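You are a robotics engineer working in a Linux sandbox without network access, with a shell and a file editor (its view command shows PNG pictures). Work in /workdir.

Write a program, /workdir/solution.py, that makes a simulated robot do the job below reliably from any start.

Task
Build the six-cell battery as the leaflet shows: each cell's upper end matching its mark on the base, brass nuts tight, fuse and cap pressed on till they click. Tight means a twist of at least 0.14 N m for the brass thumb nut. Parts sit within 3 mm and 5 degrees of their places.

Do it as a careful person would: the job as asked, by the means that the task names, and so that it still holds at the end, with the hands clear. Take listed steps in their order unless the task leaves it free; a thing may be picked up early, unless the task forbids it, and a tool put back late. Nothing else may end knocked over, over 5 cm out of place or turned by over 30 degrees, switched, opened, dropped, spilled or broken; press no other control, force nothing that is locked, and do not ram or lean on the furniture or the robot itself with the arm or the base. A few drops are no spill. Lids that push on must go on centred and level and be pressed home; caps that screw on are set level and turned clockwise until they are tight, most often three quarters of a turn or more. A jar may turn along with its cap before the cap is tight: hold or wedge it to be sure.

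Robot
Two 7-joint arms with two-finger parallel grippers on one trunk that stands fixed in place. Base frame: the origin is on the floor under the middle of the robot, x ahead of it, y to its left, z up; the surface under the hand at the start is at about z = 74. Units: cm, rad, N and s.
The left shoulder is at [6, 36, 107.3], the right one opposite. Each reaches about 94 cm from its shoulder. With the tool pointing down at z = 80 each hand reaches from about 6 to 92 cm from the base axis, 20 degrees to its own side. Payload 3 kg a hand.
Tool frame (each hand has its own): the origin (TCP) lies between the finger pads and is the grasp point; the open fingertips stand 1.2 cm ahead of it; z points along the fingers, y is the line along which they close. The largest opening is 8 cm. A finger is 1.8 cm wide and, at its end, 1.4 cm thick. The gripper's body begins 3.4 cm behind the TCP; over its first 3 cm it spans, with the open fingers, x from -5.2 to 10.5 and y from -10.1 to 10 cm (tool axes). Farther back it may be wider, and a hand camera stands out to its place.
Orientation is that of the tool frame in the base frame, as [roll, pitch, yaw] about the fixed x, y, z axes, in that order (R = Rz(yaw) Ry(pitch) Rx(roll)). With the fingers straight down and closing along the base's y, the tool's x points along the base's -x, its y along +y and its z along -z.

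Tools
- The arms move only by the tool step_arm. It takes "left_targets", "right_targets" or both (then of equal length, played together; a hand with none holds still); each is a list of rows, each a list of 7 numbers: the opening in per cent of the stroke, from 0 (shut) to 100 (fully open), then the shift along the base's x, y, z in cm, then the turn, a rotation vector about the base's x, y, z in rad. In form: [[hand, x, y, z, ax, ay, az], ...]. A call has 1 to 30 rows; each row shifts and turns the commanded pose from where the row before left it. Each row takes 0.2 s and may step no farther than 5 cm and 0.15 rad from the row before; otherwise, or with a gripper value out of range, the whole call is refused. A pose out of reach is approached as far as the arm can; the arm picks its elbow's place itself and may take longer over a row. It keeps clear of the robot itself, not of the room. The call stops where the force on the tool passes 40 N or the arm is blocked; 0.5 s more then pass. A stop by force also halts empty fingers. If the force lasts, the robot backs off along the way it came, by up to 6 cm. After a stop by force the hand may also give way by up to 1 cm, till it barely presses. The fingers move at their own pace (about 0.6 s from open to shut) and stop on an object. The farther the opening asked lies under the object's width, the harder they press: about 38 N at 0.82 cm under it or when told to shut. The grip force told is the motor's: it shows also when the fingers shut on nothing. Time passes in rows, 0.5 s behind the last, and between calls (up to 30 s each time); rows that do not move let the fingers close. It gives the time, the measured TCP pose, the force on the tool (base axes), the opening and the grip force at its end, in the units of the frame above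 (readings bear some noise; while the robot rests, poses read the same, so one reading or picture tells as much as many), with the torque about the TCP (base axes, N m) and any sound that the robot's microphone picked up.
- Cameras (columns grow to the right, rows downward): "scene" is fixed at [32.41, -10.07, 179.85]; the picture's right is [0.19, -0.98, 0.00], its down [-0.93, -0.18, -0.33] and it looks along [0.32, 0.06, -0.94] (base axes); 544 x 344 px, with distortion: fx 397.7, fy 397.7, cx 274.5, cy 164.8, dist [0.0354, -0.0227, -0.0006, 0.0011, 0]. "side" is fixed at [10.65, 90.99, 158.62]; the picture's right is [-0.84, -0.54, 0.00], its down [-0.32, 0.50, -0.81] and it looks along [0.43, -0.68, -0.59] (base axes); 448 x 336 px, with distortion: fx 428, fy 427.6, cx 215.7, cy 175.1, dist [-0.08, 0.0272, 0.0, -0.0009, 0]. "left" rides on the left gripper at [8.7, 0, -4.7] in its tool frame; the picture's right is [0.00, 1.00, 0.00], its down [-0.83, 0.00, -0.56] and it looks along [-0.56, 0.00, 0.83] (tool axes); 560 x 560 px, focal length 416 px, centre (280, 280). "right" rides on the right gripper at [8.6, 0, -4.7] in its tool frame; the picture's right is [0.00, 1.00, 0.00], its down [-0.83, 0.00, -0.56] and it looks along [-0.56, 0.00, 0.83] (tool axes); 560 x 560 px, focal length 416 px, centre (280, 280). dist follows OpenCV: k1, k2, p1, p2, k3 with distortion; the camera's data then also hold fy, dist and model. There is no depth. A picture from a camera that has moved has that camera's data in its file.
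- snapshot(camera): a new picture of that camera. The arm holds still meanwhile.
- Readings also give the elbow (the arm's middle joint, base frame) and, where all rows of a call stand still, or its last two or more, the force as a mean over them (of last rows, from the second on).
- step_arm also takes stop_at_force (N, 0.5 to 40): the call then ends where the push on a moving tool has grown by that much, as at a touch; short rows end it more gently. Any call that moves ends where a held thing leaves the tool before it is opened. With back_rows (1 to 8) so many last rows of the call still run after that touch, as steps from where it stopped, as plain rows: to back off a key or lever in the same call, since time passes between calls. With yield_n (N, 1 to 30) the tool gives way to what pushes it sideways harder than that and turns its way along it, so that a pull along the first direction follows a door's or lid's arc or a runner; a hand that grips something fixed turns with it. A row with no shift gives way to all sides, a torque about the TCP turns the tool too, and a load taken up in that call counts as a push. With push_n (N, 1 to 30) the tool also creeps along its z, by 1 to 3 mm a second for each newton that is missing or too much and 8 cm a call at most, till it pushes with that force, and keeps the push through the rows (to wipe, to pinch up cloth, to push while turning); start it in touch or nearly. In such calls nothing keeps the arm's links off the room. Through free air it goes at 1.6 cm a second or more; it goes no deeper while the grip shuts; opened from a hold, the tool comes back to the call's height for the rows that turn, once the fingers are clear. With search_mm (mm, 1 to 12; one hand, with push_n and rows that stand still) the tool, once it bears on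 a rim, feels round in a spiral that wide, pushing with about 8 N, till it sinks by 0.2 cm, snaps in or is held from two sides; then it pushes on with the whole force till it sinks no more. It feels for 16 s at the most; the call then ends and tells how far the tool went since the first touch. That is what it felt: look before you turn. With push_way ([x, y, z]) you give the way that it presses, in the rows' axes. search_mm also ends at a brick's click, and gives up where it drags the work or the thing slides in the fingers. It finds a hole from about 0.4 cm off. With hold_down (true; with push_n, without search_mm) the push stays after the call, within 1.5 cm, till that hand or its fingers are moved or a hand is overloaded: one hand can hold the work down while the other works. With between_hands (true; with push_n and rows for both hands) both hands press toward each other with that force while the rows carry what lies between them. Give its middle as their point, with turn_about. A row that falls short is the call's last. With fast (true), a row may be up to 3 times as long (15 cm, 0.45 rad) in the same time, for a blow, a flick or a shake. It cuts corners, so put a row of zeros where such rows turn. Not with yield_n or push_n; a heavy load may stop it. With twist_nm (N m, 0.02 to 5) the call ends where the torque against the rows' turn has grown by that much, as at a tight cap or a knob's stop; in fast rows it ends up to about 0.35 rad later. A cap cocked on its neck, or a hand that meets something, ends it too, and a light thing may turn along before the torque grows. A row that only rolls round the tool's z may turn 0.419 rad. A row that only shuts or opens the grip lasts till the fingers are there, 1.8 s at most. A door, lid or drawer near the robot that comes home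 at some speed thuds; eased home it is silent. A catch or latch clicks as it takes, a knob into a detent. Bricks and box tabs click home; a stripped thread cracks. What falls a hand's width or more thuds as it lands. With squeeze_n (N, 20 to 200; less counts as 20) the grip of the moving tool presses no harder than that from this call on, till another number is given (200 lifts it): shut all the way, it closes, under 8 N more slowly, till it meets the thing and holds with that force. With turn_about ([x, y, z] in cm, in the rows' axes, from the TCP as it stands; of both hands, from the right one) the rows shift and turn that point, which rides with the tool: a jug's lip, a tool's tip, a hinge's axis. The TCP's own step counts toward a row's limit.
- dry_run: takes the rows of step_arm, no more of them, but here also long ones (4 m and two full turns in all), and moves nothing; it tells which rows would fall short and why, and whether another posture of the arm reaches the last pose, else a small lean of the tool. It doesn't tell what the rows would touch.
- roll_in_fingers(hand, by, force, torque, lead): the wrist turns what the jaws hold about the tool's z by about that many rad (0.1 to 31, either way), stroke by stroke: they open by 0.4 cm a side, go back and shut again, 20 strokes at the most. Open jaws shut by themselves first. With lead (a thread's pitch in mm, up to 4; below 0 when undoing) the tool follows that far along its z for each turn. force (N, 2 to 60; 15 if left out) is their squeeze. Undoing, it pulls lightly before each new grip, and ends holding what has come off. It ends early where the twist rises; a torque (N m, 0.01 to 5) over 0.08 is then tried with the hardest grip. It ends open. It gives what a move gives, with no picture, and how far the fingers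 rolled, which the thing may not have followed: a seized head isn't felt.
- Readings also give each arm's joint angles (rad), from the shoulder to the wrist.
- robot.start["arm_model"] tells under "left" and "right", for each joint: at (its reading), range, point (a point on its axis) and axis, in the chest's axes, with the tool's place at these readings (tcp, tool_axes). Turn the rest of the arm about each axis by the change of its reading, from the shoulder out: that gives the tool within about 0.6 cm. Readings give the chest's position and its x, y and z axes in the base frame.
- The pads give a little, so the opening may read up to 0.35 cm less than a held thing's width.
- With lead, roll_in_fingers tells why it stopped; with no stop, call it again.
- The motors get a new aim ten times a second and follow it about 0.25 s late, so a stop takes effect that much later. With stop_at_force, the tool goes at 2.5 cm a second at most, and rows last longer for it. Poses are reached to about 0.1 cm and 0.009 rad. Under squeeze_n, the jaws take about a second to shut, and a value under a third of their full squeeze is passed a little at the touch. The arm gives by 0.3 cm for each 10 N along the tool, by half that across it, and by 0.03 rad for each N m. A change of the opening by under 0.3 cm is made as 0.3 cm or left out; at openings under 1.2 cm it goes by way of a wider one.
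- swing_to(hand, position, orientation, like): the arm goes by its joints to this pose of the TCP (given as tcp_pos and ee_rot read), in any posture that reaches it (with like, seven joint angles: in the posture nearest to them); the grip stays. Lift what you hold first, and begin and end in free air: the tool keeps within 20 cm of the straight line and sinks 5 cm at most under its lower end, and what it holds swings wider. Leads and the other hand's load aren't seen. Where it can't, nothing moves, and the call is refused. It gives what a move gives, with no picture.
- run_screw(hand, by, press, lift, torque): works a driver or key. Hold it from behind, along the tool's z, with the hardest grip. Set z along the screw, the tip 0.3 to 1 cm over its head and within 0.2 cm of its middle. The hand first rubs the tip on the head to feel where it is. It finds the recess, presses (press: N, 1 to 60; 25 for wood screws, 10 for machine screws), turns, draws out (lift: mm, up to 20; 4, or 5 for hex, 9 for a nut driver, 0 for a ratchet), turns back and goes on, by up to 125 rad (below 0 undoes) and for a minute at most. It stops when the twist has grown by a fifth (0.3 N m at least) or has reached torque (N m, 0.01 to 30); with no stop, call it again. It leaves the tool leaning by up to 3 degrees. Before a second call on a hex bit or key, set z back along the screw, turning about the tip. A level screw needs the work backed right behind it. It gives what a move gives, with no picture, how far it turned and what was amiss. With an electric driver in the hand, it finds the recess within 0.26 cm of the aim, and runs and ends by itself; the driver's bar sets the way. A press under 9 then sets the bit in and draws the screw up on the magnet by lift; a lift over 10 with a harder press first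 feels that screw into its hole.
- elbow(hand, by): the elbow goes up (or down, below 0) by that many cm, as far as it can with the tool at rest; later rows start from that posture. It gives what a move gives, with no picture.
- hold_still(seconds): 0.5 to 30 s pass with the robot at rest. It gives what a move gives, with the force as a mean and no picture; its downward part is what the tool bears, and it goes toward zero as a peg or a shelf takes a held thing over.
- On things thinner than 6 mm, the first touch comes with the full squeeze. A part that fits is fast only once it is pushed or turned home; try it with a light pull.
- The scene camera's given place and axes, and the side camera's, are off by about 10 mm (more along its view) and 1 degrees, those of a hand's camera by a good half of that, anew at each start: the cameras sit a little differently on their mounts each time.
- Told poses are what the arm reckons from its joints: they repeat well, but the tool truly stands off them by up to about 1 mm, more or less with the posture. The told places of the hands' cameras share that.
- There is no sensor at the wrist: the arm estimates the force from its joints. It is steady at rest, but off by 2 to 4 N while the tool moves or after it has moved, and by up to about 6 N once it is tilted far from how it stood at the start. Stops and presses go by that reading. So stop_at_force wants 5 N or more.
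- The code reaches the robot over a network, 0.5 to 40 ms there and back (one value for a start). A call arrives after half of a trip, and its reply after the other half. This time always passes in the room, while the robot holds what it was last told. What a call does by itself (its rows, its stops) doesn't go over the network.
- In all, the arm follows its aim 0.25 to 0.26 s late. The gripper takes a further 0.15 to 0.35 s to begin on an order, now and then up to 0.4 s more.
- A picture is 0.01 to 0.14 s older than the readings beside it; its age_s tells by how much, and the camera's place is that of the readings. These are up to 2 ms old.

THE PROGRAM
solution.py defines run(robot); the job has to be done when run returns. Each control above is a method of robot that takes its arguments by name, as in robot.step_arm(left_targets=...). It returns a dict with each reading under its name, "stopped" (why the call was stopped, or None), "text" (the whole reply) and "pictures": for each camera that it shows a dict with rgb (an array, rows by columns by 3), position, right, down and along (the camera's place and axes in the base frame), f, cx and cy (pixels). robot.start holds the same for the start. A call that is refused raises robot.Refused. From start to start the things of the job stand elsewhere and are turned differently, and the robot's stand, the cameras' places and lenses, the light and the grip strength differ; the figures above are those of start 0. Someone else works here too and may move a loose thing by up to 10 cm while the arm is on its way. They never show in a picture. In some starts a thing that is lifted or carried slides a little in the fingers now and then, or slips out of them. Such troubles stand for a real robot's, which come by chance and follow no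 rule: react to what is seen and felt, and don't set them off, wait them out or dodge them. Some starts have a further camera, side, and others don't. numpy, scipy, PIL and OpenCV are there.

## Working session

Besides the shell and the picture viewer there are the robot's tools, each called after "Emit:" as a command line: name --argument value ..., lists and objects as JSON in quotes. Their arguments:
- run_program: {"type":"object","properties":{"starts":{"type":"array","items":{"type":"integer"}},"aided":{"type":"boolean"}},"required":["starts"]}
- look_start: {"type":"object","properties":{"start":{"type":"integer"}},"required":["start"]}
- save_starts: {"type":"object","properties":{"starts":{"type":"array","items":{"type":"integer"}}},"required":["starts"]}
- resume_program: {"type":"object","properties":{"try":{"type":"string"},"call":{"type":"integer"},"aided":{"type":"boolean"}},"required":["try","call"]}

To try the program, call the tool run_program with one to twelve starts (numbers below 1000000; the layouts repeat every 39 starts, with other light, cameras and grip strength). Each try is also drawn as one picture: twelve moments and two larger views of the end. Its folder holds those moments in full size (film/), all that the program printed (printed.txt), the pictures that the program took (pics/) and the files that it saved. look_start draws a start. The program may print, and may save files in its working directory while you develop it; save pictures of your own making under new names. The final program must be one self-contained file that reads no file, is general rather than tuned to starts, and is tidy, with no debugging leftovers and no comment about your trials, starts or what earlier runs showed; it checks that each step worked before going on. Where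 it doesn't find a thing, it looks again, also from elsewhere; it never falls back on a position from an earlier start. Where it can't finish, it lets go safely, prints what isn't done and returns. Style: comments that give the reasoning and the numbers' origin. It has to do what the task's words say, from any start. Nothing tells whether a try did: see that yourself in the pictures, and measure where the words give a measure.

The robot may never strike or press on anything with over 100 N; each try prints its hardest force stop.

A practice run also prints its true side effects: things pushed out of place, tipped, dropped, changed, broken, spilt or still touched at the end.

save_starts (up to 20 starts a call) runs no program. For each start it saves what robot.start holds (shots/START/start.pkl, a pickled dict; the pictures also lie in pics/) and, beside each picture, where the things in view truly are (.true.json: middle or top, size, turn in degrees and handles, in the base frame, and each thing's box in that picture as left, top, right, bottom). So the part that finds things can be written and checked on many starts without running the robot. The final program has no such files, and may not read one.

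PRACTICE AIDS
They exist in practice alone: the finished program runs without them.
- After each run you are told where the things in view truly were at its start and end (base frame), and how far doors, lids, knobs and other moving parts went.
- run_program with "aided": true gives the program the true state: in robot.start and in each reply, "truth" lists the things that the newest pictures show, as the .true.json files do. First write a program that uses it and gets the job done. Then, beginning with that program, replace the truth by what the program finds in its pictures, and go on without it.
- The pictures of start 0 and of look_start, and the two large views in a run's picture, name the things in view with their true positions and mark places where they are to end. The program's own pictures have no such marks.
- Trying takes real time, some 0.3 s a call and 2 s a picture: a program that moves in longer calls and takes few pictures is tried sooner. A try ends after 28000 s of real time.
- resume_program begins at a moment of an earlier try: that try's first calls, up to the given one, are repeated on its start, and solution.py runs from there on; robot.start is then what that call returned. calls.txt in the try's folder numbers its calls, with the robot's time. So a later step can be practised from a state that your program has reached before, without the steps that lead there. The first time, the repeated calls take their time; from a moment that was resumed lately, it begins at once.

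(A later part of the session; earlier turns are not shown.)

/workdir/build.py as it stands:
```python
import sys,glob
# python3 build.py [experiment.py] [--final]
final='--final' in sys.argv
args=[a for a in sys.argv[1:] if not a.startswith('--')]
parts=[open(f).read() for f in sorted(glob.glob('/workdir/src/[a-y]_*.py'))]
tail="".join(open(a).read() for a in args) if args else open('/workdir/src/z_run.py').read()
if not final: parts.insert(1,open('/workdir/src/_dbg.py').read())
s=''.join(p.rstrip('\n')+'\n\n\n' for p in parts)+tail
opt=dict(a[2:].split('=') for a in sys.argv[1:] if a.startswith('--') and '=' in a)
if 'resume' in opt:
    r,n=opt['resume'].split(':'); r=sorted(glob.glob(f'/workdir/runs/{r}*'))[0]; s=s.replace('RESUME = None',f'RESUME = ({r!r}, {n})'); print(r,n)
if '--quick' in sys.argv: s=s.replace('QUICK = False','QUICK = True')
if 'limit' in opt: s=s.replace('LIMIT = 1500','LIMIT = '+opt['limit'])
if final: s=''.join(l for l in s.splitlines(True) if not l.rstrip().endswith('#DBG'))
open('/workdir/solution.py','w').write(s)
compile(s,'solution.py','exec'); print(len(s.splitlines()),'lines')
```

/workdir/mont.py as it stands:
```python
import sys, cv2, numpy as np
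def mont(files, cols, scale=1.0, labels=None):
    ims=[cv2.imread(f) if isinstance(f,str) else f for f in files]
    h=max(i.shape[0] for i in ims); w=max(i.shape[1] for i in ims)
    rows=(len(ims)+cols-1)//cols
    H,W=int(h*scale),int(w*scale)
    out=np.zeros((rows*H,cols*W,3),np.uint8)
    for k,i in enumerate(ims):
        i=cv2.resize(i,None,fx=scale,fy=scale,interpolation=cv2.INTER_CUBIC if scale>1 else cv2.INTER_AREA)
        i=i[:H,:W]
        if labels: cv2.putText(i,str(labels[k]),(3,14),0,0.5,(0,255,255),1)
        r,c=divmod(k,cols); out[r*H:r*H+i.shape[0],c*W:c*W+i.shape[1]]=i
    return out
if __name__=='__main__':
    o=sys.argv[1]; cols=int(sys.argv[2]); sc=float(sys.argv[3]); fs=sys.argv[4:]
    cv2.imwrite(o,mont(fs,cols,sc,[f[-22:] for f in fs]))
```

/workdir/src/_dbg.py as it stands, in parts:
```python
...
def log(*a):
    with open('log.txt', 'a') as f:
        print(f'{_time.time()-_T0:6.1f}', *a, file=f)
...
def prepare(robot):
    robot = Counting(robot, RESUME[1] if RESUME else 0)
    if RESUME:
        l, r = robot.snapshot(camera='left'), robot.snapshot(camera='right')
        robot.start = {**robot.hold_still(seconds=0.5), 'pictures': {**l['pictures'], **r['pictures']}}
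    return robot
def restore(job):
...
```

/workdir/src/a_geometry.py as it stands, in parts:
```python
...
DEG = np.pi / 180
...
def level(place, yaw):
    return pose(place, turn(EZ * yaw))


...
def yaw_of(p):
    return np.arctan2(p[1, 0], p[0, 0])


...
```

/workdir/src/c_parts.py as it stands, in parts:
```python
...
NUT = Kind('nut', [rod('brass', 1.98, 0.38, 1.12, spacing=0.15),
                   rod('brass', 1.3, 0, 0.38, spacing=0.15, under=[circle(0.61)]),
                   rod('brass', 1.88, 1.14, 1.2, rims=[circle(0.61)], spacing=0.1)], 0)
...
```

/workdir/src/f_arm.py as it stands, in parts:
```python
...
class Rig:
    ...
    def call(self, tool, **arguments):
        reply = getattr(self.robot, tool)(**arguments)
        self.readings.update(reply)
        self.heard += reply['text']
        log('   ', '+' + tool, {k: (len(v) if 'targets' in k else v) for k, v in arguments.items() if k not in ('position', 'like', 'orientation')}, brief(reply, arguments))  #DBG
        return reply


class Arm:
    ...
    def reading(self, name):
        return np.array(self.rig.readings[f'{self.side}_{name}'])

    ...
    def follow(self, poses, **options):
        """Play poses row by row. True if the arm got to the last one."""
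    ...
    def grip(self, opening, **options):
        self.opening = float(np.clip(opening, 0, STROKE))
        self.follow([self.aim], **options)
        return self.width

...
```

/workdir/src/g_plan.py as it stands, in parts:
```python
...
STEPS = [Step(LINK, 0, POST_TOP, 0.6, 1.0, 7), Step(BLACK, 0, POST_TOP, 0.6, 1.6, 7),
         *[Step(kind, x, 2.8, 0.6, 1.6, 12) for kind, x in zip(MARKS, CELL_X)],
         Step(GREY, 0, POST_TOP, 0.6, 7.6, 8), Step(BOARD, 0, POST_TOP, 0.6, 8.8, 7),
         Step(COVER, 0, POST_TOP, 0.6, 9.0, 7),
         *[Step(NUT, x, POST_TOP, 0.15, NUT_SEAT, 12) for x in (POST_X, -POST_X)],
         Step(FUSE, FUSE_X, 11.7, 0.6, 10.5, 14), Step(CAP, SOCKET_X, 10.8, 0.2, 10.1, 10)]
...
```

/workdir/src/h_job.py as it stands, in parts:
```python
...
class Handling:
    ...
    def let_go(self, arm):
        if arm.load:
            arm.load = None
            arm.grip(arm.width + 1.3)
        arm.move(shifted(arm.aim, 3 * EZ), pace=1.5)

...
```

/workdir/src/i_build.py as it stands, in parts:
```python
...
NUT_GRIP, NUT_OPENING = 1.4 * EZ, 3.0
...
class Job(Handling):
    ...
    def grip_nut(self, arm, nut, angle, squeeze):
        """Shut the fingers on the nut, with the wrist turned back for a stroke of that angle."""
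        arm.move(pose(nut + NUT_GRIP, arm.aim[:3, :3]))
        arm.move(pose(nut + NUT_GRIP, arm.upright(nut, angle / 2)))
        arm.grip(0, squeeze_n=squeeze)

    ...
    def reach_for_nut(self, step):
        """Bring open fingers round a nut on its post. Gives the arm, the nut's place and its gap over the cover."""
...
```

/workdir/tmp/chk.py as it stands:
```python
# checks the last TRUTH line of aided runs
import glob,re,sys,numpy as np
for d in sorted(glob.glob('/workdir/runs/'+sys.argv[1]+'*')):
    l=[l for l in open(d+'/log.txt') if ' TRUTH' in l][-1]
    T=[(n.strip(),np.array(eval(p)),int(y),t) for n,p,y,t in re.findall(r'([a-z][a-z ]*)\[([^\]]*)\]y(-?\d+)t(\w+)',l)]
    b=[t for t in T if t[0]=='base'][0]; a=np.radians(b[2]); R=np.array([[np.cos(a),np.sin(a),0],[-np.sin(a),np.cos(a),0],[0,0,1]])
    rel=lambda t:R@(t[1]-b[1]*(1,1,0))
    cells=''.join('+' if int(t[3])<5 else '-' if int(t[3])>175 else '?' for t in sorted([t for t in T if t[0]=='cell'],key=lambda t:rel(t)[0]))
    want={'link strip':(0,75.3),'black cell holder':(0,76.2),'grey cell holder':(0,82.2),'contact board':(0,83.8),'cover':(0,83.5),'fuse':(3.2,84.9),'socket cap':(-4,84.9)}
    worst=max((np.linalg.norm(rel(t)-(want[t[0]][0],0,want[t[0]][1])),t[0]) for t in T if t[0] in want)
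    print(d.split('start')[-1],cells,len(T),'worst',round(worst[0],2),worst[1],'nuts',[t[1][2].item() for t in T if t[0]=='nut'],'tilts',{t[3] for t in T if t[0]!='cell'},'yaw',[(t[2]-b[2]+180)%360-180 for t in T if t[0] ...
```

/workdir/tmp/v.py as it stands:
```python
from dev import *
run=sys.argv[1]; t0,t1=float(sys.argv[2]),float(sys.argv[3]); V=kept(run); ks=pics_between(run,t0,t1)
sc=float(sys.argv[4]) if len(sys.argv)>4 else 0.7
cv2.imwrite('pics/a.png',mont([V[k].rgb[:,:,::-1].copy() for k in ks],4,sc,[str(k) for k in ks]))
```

```bash
cd /workdir && sed -i "s/'fuse':(3.2/'purple fuse':(3.2/; s/'socket cap':(-4/'red socket cap':(-4/" tmp/chk.py && python3 tmp/chk.py 049 | awk '{print $1,$5,$6,$7}' | tr '\n' ';'; echo; for s in 213 215 221 222; do echo == $s; ./ls_ 049_start$s | grep -E "STATE [0-9]+ 13|STROKE 0.7|TRUTH base\[[^]]*\]y-?[0-9]+t0 nut" | tail -17 | cut -c1-110 | awk '/STROKE/{printf "%s %s %s | ",$4,$5,$6} /TRUTH/{gsub(/\[[^]]*\]/,""); print $3,$4,$5} /STATE/{printf "%s ", $3}'; echo; done
```

```text
201 0.06 red socket;212 0.11 purple fuse;213 0.1 link strip;214 0.13 purple fuse;215 0.14 black cell;216 0.1 purple fuse;217 0.13 purple fuse;218 0.21 red socket;219 0.1 link strip;220 0.14 red socket;221 0.08 red socket;222 0.14 link strip;
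== 213
basey-41t0 nuty-46t0 nuty-89t0
False 0.37 28.1 | basey-42t0 nuty-47t0 nuty-112t0
False 0.42 27.7 | basey-42t0 nuty-47t0 nuty-114t0
False 0.29 27.9 | basey-43t0 nuty-48t0 nuty-115t0
True 0.7 28.2 | basey-43t0 nuty-49t0 nuty-116t0
True 0.7 28.4 | basey-44t0 nuty-50t0 nuty-117t0
False 0.35 27.7 | basey-45t0 nuty-51t0 nuty-118t0
1078 1083 1091 1105 
== 215
basey-92t0 nuty94t0 nuty77t0
False 0.09 37.1 | basey-92t0 nuty-82t0 nuty77t0
True 0.7 36.9 | basey-92t0 nuty-121t0 nuty77t0
True 0.7 36.8 | basey-93t0 nuty-179t0 nuty76t0
False 0.22 36.9 | basey-94t0 nuty178t0 nuty75t0
False 0.28 37.0 | basey-95t0 nuty177t0 nuty74t0
False 0.22 37.2 | basey-95t0 nuty177t0 nuty74t0
841 848 856 876 
== 221
True 0.7 26.3 | basey-76t0 nuty-47t0 nuty139t0
False 0.3 26.1 | basey-77t0 nuty-58t0 nuty138t0
False 0.38 26.3 | basey-77t0 nuty-59t0 nuty138t0
False 0.3 26.4 | basey-79t0 nuty-62t0 nuty135t0
False 0.28 26.3 | basey-79t0 nuty-62t0 nuty135t0
899 904 912 919 926 934 949 
== 222
basey-71t0 nuty-41t0 nuty-23t0
False 0.08 31.8 | basey-72t0 nuty23t0 nuty-24t0
False 0.37 32.1 | basey-72t0 nuty5t0 nuty-24t0
False 0.15 32.0 | basey-73t0 nuty4t0 nuty-90t0
False 0.21 32.2 | basey-73t0 nuty4t0 nuty-95t0
False 0.14 32.6 | basey-73t0 nuty10t0 nuty-94t0
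False 0.25 32.1 | basey-73t0 nuty10t0 nuty-95t0
868 875 883 900 
```

```bash
cd /workdir && cat > tmp/tight.py <<'E'
import glob,re,sys,numpy as np
for d in sorted(sum([glob.glob('/workdir/runs/'+a+'*') for a in sys.argv[1:]],[])):
    L=open(d+'/log.txt').read().splitlines(); out=[]; prev=None; soft=False; side=0; last=None
    for l in L:
        w=l.split()
        if len(w)<2: continue
        if w[1]=='NUT': side=1 if float(l.split('[')[1].split()[0])>0 else 0
        if w[1]=='STROKE':
            if w[2]=='0.7': st=(w[3]=='False',float(w[4]),w[5])
            else: soft=True
        if w[1]=='TRUTH':
            T=[(n.strip(),np.array(eval(p)),int(y)) for n,p,y,t in re.findall(r'([a-z][a-z ]*)\[([^\]]*)\]y(-?\d+)t(\w+)',l)]
            b=[t for t in T if t[0]=='base']; N=[t for t in T if t[0]=='nut' and t[1][2]>84]
            if not b or len(N)<2: continue
            b=b[0]; a=np.radians(b[2]); N.sort(key=lambda t:(t[1]-b[1])@(np.cos(a),np.sin(a),0)); rel=[t[2]-b[2] for t in N]
            if prev and 'st' in dir() and st:
                if side!=last: out.append('|'+'BA'[side])
                last=side
                out.append(('s' if soft else '')+f"{'!' if st[0] else '~'}{np.degrees(st[1]):.0f}/"+('' if soft else f"{(prev[side]-rel[side]+20)%360-20}")); g=st[2]
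            prev=rel; soft=False; st=None
    print(d.split('/')[-1].replace('_start',':'),g,' '.join(out))
E
python3 tmp/tight.py 047 049
```

```text
047:122 35.4 |A s!2/ !18/9 |B s!7/ !22/15 |A s~40/ s!25/ !2/0
047:127 23.9 |A s!40/ !13/13 |B s~40/ s~41/ s!5/ ~40/1 s~40/ s~40/ |A s~40/ s!5/ !7/2
047:144 35.8 |A s!25/ !15/17 |B s~40/ s!9/ !20/15 |A s!13/ !12/-1
047:146 39.5 |A s~40/ s~41/ s~40/ s!10/ !9/0 |B s!10/ !21/0 |A s!10/ !12/2
047:149 27.8 |A s!30/ !3/3 |B s!8/ !9/5 |A s!6/ ~40/0 s!7/
047:150 41.7 |A s~40/ s!16/ !6/-6 |B s!30/ ~40/40 s!10/ |A s!6/ !6/-1
047:151 44.8 |A s~40/ s~40/ s!29/ !2/-3 |B s!16/ ~40/34 s!19/ |A s!4/ !6/0
047:153 36.8 |A s~40/ s!22/ !6/-2 |B s~40/ s~40/ s~40/ s!7/ !8/0 |A s!20/ ~40/0 s!26/
047:156 28.6 |A s~40/ s!7/ !5/2 |B s!5/ !8/3 |A s!39/ !9/0
047:157 27.8 |A s!13/ !18/5 |B s!16/ !12/0 |A s!1/ ~40/0 s!2/
047:158 36.8 |A s!13/ !31/19 |B s!13/ !14/1 |A s!5/ !6/1
047:159 25.8 |A s~40/ s~40/ s~40/ s!5/ ~40/2 s~40/ s!12/ !21/2 |B s~40/ s!19/ !18/0 |A s~40/ s~40/ s!11/ !24/0
049:201 29.1 |A s!7/ !10/3 |B s!12/ ~40/28 s!21/ |A s!13/ !10/0
049:212 27.1 |A s~40/ s~40/ s~40/ s!14/ !11/-3 |B s~40/ s!2/ !22/0 |A s!7/ !6/0
049:213 27.7 |A s!10/ !10/2 |B s!10/ !23/14 |A s~40/ s~40/ s~40/ s!11/ !11/0 |B s!21/ !24/2 |A s!17/ ~40/1 s~40/ s!20/
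049:214 31.8 |A s~40/ s~40/ s!13/ !14/1 |B s!18/ !9/-2 |A s!10/ ~40/19 s!7/
049:215 37.2 |A s!12/ !11/1 |B s!5/ ~40/39 s~40/ s!13/ |A s!16/ !13/0
049:216 26.1 |A s~40/ s!40/ ~40/2 s!5/ |B s!5/ !3/-1 |A s!8/ !8/0
049:217 25.5 |A s~40/ s!5/ !22/11 |B s!4/ !16/1 |A s!23/ !19/0
049:218 34.6 |A s~40/ s~40/ s!19/ !26/8 s!7/ !7/0 |B s!21/ !9/6 |A s!11/ !14/0
049:219 41.7 |A s~40/ s~40/ s~41/ s!3/ !6/-2 |B s!3/ !11/2 |A s!4/ !14/7
049:220 25.0 |A s!9/ !3/-4 |B s~40/ s!15/ !19/2 |A s!38/ ~40/0 s~40/ s~40/ s!10/
049:221 26.3 |A s~40/ s~40/ s~40/ s!9/ ~40/1 s~40/ |B s~40/ s!17/ !22/1 |A s!17/ !16/0
049:222 32.1 |A s~40/ s~40/ s!5/ !21/18 |B s!9/ !12/5 |A s!8/ !14/0
```

```bash
cd /workdir && cat > exp/torque.py <<'E'
def run(robot):
    robot = prepare(robot)
    job = Job(robot)
    restore(job)
    import re
    def yaws():
        r = robot.snapshot(camera='scene')['truth']
        return [round(t['yaw'], 1) for t in r if 'battery base' in t['name'] or 'brass' in t['name']]
    for step in [s for s in STEPS if s.kind is NUT][::-1]:
        arm, nut, gap = job.reach_for_nut(step)
        job.grip_nut(arm, nut, 0, 200)
        def tz():
            job.rig.call('hold_still', seconds=0.5)
            return arm.reading('wrist_torque')[2]
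        t0, y0 = tz(), yaw_of(arm.pose)
        log('TQ', step.x, 'start', t0, yaws(), arm.reading('gripper_force'))
        for k in range(14):
            arm.follow([arm.aim @ level((0, 0, 0), 0.02)])
            log('TQ', round(tz() - t0, 2), round((y0 - yaw_of(arm.pose)) / DEG, 1), yaws())
        arm.grip(NUT_OPENING)
        log('TQ released', round(tz() - t0, 2), yaws())
        job.let_go(arm)
E
./ls_ 047_start144 | grep -E "STATE [0-9]+ 13" | head -3; python3 build.py exp/torque.py --resume=047_start144:938 --limit=9000; grep -c . runs/047_start144/calls.txt
```

```text
 971.2 STATE 757 13
1299.1 STATE 931 13
1310.3 STATE 938 13
/workdir/runs/047_start144 938
2546 lines
1036
```

```bash
cd /workdir && python3 build.py exp/torque.py --resume=047_start144:931 --limit=9000; sed -n '929,932p' runs/047_start144/calls.txt
```

```text
/workdir/runs/047_start144 931
2546 lines
929 1096.3 s snapshot
930 1097.0 s dry_run
931 1098.0 s step_arm
932 1100.9 s swing_to
```

Emit:
resume_program --try "047_start144" --call 931 --aided true

```text
start 144: the program crashed; ended at 1112 s after 7 calls; force stops 1, the hardest at 40 N; side effects: none; picture: runs/050_start144/film.png
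truly, at the start (base frame, cm): battery base middle [65.4, -0.8, 79.4], turned -68.0 degrees; link strip middle [53.7, -1.4, 74.3], turned 89.0 degrees; black cell holder middle [78.1, 29.8, 75.7], turned -173.0 degrees; grey cell holder middle [47.2, 19.7, 75.5], turned -55.0 degrees; contact board middle [75.0, 14.6, 76.4], turned 92.0 degrees; battery cover middle [63.1, 22.8, 75.9], turned -90.0 degrees; lithium cell middle [48.3, -13.0, 77.5], turned -114.0 degrees; lithium cell middle [67.9, -20.5, 78.1], turned -90.0 degrees; lithium cell middle [78.6, -21.0, 77.5], turned -91.0 degrees; lithium cell middle [73.1, -15.3, 78.1], turned -90.0 degrees; lithium cell middle [76.6, -6.3, 77.5], turned -107.0 degrees; lithium cell middle [67.9, -25.7, 78.1], turned -90.0 degrees; brass thumb nut middle [75.8, -1.4, 74.6], turned -139.0 degrees; brass thumb nut middle [62.1, -18.4, 75.2], turned 114.0 degrees; purple fuse middle [42.4, 7.4, 74.4], turned 93.0 degrees; red socket cap middle [40.0, -14.0, 74.8], turned 119.0 degrees
truly, at the end (base frame, cm): battery base middle [66.8, -2.9, 79.4], turned -98.0 degrees; link strip middle [66.8, -2.9, 75.3], turned 82.0 degrees; black cell holder middle [66.8, -2.9, 76.2], turned 82.0 degrees; grey cell holder middle [66.8, -2.9, 82.2], turned -98.0 degrees; contact board middle [66.8, -2.9, 83.8], turned -98.0 degrees; battery cover middle [66.8, -2.9, 83.5], turned -98.0 degrees; lithium cell middle [67.6, 3.1, 79.1], turned -120.0 degrees; lithium cell middle [67.4, 0.7, 79.1], turned -67.0 degrees; lithium cell middle [66.3, -6.4, 79.1], turned -69.0 degrees; lithium cell middle [66.7, -4.0, 79.1], turned -68.0 degrees; lithium cell middle [67.0, -1.7, 79.1], turned -99.0 degrees; lithium cell middle [66.0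, -8.8, 79.1], turned -68.0 degrees; brass thumb nut middle [71.2, 6.8, 74.6], turned -9.0 degrees; brass thumb nut middle [65.7, -11.0, 84.8], turned -75.0 degrees; purple fuse middle [42.4, 7.4, 74.4], turned 93.0 degrees; red socket cap middle [40.0, -14.0, 74.8], turned 119.0 degrees
Traceback (most recent call last):
  File "solution.py", line 2534, in run
    arm, nut, gap = job.reach_for_nut(step)
                    ~~~~~~~~~~~~~~~~~^^^^^^
  File "solution.py", line 2332, in reach_for_nut
    where = self.seen_on(step)
  File "solution.py", line 2240, in seen_on
    self.locate(views, Part(kind, step.place(battery.pose, step.seat)).solids(), kind in (FUSE, CAP))
    ~~~~~~~~~~~^^^^^^^^^^^^^^^^^^^^^^^^^^^^^^^^^^^^^^^^^^^^^^^^^^^^^^^^^^^^^^^^^^^^^^^^^^^^^^^^^^^^^^
  File "solution.py", line 2156, in locate
    raise Trouble('the battery is no longer where it was')
<run_path>.Trouble: the battery is no longer where it was
```

```bash
cd /workdir && ./ls_ 049_start217 900 | sed -n '/TROUBLE the nut slipped/,$p' | grep -E "TROUBLE|INSPECT|LIES|FOUND|DOWN|TRUTH|TAKE|HELD|PICK" | sed -E 's/np.float64//g; s/TRUTH.* (nut\[[^ ]* [^ ]* [^ ]* nut\[[^ ]* [^ ]* [^ ]*).*/TRUTH \1/' | cut -c1-190 | head -48
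```

```text
1014.1 TROUBLE the nut slipped out of the fingers 
1014.8 TRUTH nut[53.3, -0.7, 84.8]y37t0 nut[43.0, -8.2, 74.6]y-52t180
1072.1 FOUND base[59.9  4.3 74.6]t0s0.61 nut[43.  -8.1 74.8]t2s0.65 cap[50.  11.8 74.9]t1s0.82 fuse[ 42.5 -23.3  74.4]t1s0.91
1076.8 PICK 0.47 left nut
1081.0 LIES [(2, (0.79)), (94, (0.53)), (178, (0.86))]
1081.0 INSPECT nut 0.83 [43.121 -8.027 75.235] 178 [ 0.099  0.109  1.224 -3.116 -0.    -0.008]
1081.6 PICK 2.68 left nut
1082.9 TAKE left nut 0.92 cost 0.7 lean 39 True [-0.05   0.007  0.     0.     0.    -0.   ]
1085.6 HELD nut 1.42 0 [ 0.012  0.    -0.054  0.    -0.     0.   ]
1089.4 HELD nut 1.29 0 [-0.005  0.     0.015  0.    -0.     0.   ]
1090.0 DOWN nut [39.907 -3.13  74.987] 0
1091.2 PICK 2.68 left nut
1096.8 LIES [(42, (0.26)), (103, (0.34)), (177, (0.25))]
1096.8 INSPECT nut 0.43 [39.767 -2.619 75.086] 103 [-0.142  0.099 -0.511  0.229  0.089 -1.287]
1096.8 TROUBLE the nut is not where it seemed to be 
1097.7 TRUTH nut[53.3, -0.7, 84.8]y37t0 nut[39.8, -3.5, 75.0]y-2t90
1144.2 FOUND base[60.   4.3 74.6]t0s0.59 nut[73.6 54.8 75.3]t37s0.37 cap[50.  11.8 74.8]t1s0.77 fuse[ 42.4 -23.3  74.5]t3s0.84
1148.3 PICK 3.61 left nut
1150.9 INSPECT nut 0.25 [73.656 54.615 74.516] 32 [ 0.476 -0.344  0.152 -0.742 -0.88  -0.082]
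1150.9 TROUBLE the nut is not where it seemed to be 
1151.4 TRUTH nut[53.3, -0.7, 84.8]y37t0 nut[39.8, -3.5, 75.0]y-2t90
1200.4 FOUND base[60.   4.3 74.6]t0s0.61 cap[50.1 11.8 74.8]t1s0.92 fuse[ 42.5 -23.3  74.5]t2s0.86 nut[73.6 51.9 75. ]t88s0.43
1205.2 PICK 4.92 left nut
1209.8 LIES [(1, (0.14)), (91, (0.27)), (179, (0.15))]
1209.8 INSPECT nut 0.38 [72.79  52.161 75.81 ] 91 [-0.78  -0.781  0.369 -1.53   0.031  0.009]
1209.8 TROUBLE the nut is not where it seemed to be 
1210.8 TRUTH nut[53.3, -0.7, 84.8]y37t0 nut[39.8, -3.5, 75.0]y-2t90
1280.9 FOUND base[59.9  4.3 74.6]t0s0.62 cap[50.  11.8 74.8]t0s0.91 fuse[ 42.5 -23.3  74.5]t2s0.77 nut[77.1 57.5 75. ]t6s0.43
1282.8 PICK 0.69 left nut
1285.2 INSPECT nut 0.0 [77.035 57.442 74.252] 6 [0. 0. 0. 0. 0. 0.]
1285.2 TROUBLE the nut is not where it seemed to be 
1285.7 TRUTH nut[53.3, -0.7, 84.8]y37t0 nut[39.8, -3.5, 75.0]y-2t90
1334.7 FOUND base[59.9  4.3 74.6]t0s0.59 nut[39.7 -3.5 74.9]t36s0.40 cap[50.  11.8 74.8]t0s0.79 fuse[ 42.4 -23.3  74.5]t3s0.82
1338.7 PICK 2.07 left nut
1344.6 LIES [(42, (0.23)), (92, (0.38)), (167, (0.29))]
1344.7 INSPECT nut 0.49 [39.888 -2.707 74.97 ] 92 [ 0.146  0.706  0.29   0.794  0.747 -1.466]
1345.5 PICK 2.68 left nut
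1346.6 TAKE left nut 0.72 cost 0.7 lean 39 True [ 0.    -0.043  0.074 -0.     0.    -0.   ]
1348.1 TROUBLE the nut slipped out of the fingers 
1348.5 TRUTH nut[53.3, -0.7, 84.8]y37t0 nut[39.8, -2.7, 74.6]y49t0
1391.0 FOUND base[59.9  4.3 74.6]t0s0.61 nut[39.8 -2.6 74.8]t1s0.64 cap[50.  11.8 74.8]t1s0.92 fuse[ 42.5 -23.3  74.5]t2s0.87
1394.0 PICK 0.44 right nut
1397.5 LIES [(2, (0.81)), (132, (0.45)), (177, (0.61))]
1397.5 INSPECT nut 0.84 [39.746 -2.714 74.05 ] 2 [-0.081 -0.081  0.045 -0.026  0.031 -0.   ]
1398.2 PICK 0.42 right nut
1399.4 TAKE right nut 0.0 cost 0.0 lean 0 True [0. 0. 0. 0. 0. 0.]
1399.4 TROUBLE the nut is no longer where it was 
1399.7 TRUTH nut[53.3, -0.7, 84.8]y37t0 nut[44.1, -9.2, 74.6]y42t0
```

```bash
cd /workdir && export PYTHONPATH=$PYTHONPATH:/workdir && cat dev.py | head -70; cat tlying2.py | head -40; python3 tmp/v.py 049_start217 1085 1097 0.8
```

```text
import glob,pickle,json,sys,os
exec("".join(open(f).read() for f in sorted(glob.glob("/workdir/src/[a-y]_*.py"))))
QUICK=False
def log(*a): pass
from mont import mont
np.set_printoptions(precision=3,suppress=True,linewidth=160)
def draw(view,shape,where,scale=2,reach=None,crop=True,hidden=(),img=None):
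    im=cv2.resize(view.rgb[:,:,::-1],None,fx=scale,fy=scale,interpolation=cv2.INTER_CUBIC) if img is None else img
    f=find_edges(view,shape,where,reach or 0.05,hidden)
    px=view.project(apply(where,f[:,:3]))
    for p,r in zip(px,f):
        ok=r[7]>0.25 and abs(r[8])<1
        cv2.circle(im,tuple(np.round(((p+0.5)*scale-0.5)*16).astype(int)),12,(0,255,0) if ok else (255,0,255),-1,cv2.LINE_AA,4)
    if crop and len(px):
        lo=np.maximum((px.min(0)-15)*scale,0).astype(int); hi=((px.max(0)+15)*scale).astype(int)
        im=im[lo[1]:hi[1],lo[0]:hi[0]]
    return im
def rectify(view,where,z,xr,yr,res=0.01):
    xs=np.arange(xr[0],xr[1],res); ys=np.arange(yr[1],yr[0],-res)
    X,Y=np.meshgrid(xs,ys); P=np.stack([X,Y,0*X+z],-1)
    px=view.project(apply(where,P)).astype(np.float32)
    return cv2.remap(view.rgb[:,:,::-1].copy(),px,None,cv2.INTER_CUBIC)
def grid(im,xr,yr,res,step=1.0):
    im=im.copy()
    for x in np.arange(np.ceil(xr[0]/step)*step,xr[1],step):
        c=int(round((x-xr[0])/res)); im[::4,min(c,im.shape[1]-1)]=(255,255,0); cv2.putText(im,f'{x:g}',(c+2,10),0,0.35,(255,255,0),1)
    for y in np.arange(np.ceil(yr[0]/step)*step,yr[1],step):
        r=int(round((yr[1]-y)/res)); im[min(r,im.shape[0]-1),::4]=(255,255,0); cv2.putText(im,f'{y:g}',(2,r-2),0,0.35,(255,255,0),1)
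    return im
def loadpic(path):
    d=json.load(open(path+'.json')); d['rgb']=cv2.imread(path+'.png')[:,:,::-1].copy(); return d
def tune(make,par,views,guess,spread,rng=0.12,rounds=2,keys=None,hidden=()):
    par=dict(par); w,q=fit(make(**par),views,guess,spread,hidden_by=hidden)
    for it in range(rounds):
        for k in keys or par:
            vals=par[k]+np.linspace(-rng,rng,13)/(1+it); cs=[]
            for v in vals:
                if v<0 and k.startswith('r'): cs.append(9); continue
                sh=make(**{**par,k:v})
                w2,_=fit(sh,views,w,spread,(0.08,),hidden_by=hidden)
                f=np.vstack([find_edges(V,sh,w2,0.05,hidden) for V in views])
                cs.append(np.sum(f[:,7]*np.minimum(np.abs(f[:,8]),1.5))/f[:,7].sum())
            par[k]=float(vals[np.argmin(cs)])
            w,q=fit(make(**par),views,w,spread,(0.1,0.05),hidden_by=hidden)
    print({k:round(v,3) for k,v in par.items()},'q',round(q,2),'cost',round(min(cs),3),w[:3,3],rotvec_of(w[:3,:3])/DEG)
    return par,w
def kept(run):
    d=sorted(glob.glob(f'/workdir/runs/{run}*'))[0]
    K=pickle.load(open(d+'/kept.pkl','rb'))
    fs=sorted([f for f in glob.glob(d+'/pics/*_left.png')+glob.glob(d+'/pics/*_right.png')],key=lambda f:int(os.path.basename(f).split('_')[0]))
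    fs=fs[-len(K):]; V=[]; cams={'left':Camera(),'right':Camera()}
    for k,f in zip(K,fs):
        p=dict(k['pic'],rgb=cv2.imread(f)[:,:,::-1].copy())
        cams[k['side']].mount=k['mount']; cams[k['side']].seat=k.get('seat',CAMERA); cams[k['side']].white=k.get('white',cams[k['side']].white)
        v=View(p,cams[k['side']],finger_solids(k['tool'],k['width'])); v.side=k['side']; v.width=k['width']; v.file=f; V.append(v)
    return V
def loglines(run): return open(sorted(glob.glob(f'/workdir/runs/{run}*'))[0]+'/log.txt').read().splitlines()
def pics_between(run,t0,t1):
    return [int(l.split()[2]) for l in loglines(run) if len(l.split())>2 and l.split()[1]=='picture' and t0<float(l.split()[0])<t1]
def pics_before(run,pattern):
    import re
    out=[];last=None
    for l in loglines(run):
        w=l.split()
        if len(w)>2 and w[1]=='picture': last=int(w[2])
        elif re.search(pattern,l): out.append((last,l))
    return out
from dev import *
import time
src=open('tplan.py').read(); exec(src[src.index('class FakeRobot'):src.index('def room_of')])
def bench_of(run,n):
    d=sorted(glob.glob(f'/workdir/runs/{run}*'))[0]
    s=pickle.load(open(f'{d}/state{n}.pkl','rb')); arms=fake_arms(); b=Bench(arms)
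    b.battery,b.loose=_unpack(s['battery']),[_unpack(t) for t in s['loose']]
    b.room=Room.__new__(Room); b.room.__dict__=pickle.load(open(f"{d}/{s['room']}",'rb'))['room']; return b
exec(open('src/_dbg.py').read().replace("def log(*a):","def log_(*a):"))
if __name__=='__main__':
  for run,mid,ax in (('035_start57',[70.47,-37.45,75.05],[-.921,.39,0]),('035_start61',[78.77,-33.25,75.05],[.871,-.492,0])):
    n=[l.split()[2] for l in loglines(run) if 'STATE' in l][-1]; b=bench_of(run,n)
    lie=PLUS.lie(pose(axes=turn(np.pi/2*EY)))
    p=Part(PLUS,level((*mid[:2],74),np.arctan2(ax[1],ax[0]))@lie); b.loose.append(p); print(p.middle,p.pose[:3,2])
    t=time.time(); K=b.picks(p,b.relief(p),False); print([(round(c,1),a.side,round(lean_of(g.tool)/DEG),round(lean_of(inverse(g.held))/DEG),g.width.round(1)) for c,a,g in K[:8]],time.time()-t)
    c,a,g=b.next_pick(STEPS[4],[p]); print(c,g.part.kind.name)
    for lie,tool in restings(PLUS,g.held,3.3): print(tilt_of(lie)/DEG,lean_of(tool)/DEG,tool[:3,3],apply(tool,HAND)[:,2].min(), tilt_of(tool@g.held)/DEG)
    a.load,a.held=p,g.held; b.loose.remove(p); a.rig.readings={a.side+'_width':2.05}; t=time.time()
    s=b.staging_spot(a,STEPS[4]); print(s[0],s[1][:3,3],s[1][:3,2],a.wrist(s[1]),time.time()-t)
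  for kind in (NUT,CAP,FUSE):
    for r in (np.pi/2*EX,np.pi/2*EY,np.pi*EX):
        p=Part(kind,level((55,0,74),0.3)@kind.lie(pose(axes=turn(r)))); g=min(grasps(p,False),key=lambda g:g.cost)
        print(kind.name,r,round(g.cost,1),round(lean_of(g.tool)/DEG),round(g.width,1),[(round(tilt_of(l)/DEG),round(lean_of(t)/DEG),round(tilt_of(t@g.held)/DEG)) for l,t in restings(kind,g.held,g.opening)])
  for kind in KIT:
    for pitch in (0,23,-39):
        g=Grasp(Part(kind,pose(74*EZ)),HOLDS[kind][0],pitch*DEG,np.zeros(2))
        print(kind.name,pitch,[(round(tilt_of(l)/DEG),round(lean_of(t)/DEG),round(tilt_of(t@g.held)/DEG)) for l,t in restings(kind,g.held,g.opening)],end='; ')
    print()
unpack=_unpack
def state_after(run,k):
    hit=False
    for l in loglines(run):
        w=l.split()
        if len(w)>2 and w[1]=='picture' and int(w[2])==k: hit=True
        if len(w)>2 and w[1]=='STATE' and hit: return w[2]
def state_before(run,k):
    last=None
    for l in loglines(run):
        w=l.split()
        if len(w)>2 and w[1]=='STATE': last=w[2]
```

```bash
cd /workdir && python3 build.py --final && cmp solution.py old/final_1.py && echo same && wc solution.py && cat exp/torque.py && cat build.py && ls
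```

```text
2410 lines
same
  2410  16005 124763 solution.py
def run(robot):
    robot = prepare(robot)
    job = Job(robot)
    restore(job)
    import re
    def yaws():
        r = robot.snapshot(camera='scene')['truth']
        return [round(t['yaw'], 1) for t in r if 'battery base' in t['name'] or 'brass' in t['name']]
    for step in [s for s in STEPS if s.kind is NUT][::-1]:
        arm, nut, gap = job.reach_for_nut(step)
        job.grip_nut(arm, nut, 0, 200)
        def tz():
            job.rig.call('hold_still', seconds=0.5)
            return arm.reading('wrist_torque')[2]
        t0, y0 = tz(), yaw_of(arm.pose)
        log('TQ', step.x, 'start', t0, yaws(), arm.reading('gripper_force'))
        for k in range(14):
            arm.follow([arm.aim @ level((0, 0, 0), 0.02)])
            log('TQ', round(tz() - t0, 2), round((y0 - yaw_of(arm.pose)) / DEG, 1), yaws())
        arm.grip(NUT_OPENING)
        log('TQ released', round(tz() - t0, 2), yaws())
        job.let_go(arm)
import sys,glob
# python3 build.py [experiment.py] [--final]
final='--final' in sys.argv
args=[a for a in sys.argv[1:] if not a.startswith('--')]
parts=[open(f).read() for f in sorted(glob.glob('/workdir/src/[a-y]_*.py'))]
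tail="".join(open(a).read() for a in args) if args else open('/workdir/src/z_run.py').read()
if not final: parts.insert(1,open('/workdir/src/_dbg.py').read())
s=''.join(p.rstrip('\n')+'\n\n\n' for p in parts)+tail
opt=dict(a[2:].split('=') for a in sys.argv[1:] if a.startswith('--') and '=' in a)
if 'resume' in opt:
    r,n=opt['resume'].split(':'); r=sorted(glob.glob(f'/workdir/runs/{r}*'))[0]; s=s.replace('RESUME = None',f'RESUME = ({r!r}, {n})'); print(r,n)
if '--quick' in sys.argv: s=s.replace('QUICK = False','QUICK = True')
if 'limit' in opt: s=s.replace('LIMIT = 1500','LIMIT = '+opt['limit'])
if final: s=''.join(l for l in s.splitlines(True) if not l.rstrip().endswith('#DBG'))
open('/workdir/solution.py','w').write(s)
compile(s,'solution.py','exec'); print(len(s.splitlines()),'lines')
build.py
dev.py
ds.py
exp
lg
lib0.py
ls_
mont.py
old
pics
runs
shots
slips.py
sm
solution.py
src
start0
t1.py
t2.py
t3.py
t4.py
t5.py
t6.py
t7.py
tab.py
tbuilt.py
tfind.py
tfuse.py
tgrey.py
tl.py
tleaf.py
tlying.py
tlying2.py
tmp
tplan.py
troom.py
trouble.py
tview.py
why.py
zstat.py
```

```bash
cd /workdir; wc -l src/*.py
```

```text
    78 src/_dbg.py
    93 src/a_geometry.py
   330 src/b_vision.py
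   141 src/c_parts.py
   235 src/d_find.py
   105 src/e_room.py
   273 src/f_arm.py
   469 src/g_plan.py
   375 src/h_job.py
   409 src/i_build.py
    12 src/z_run.py
  2520 total
```

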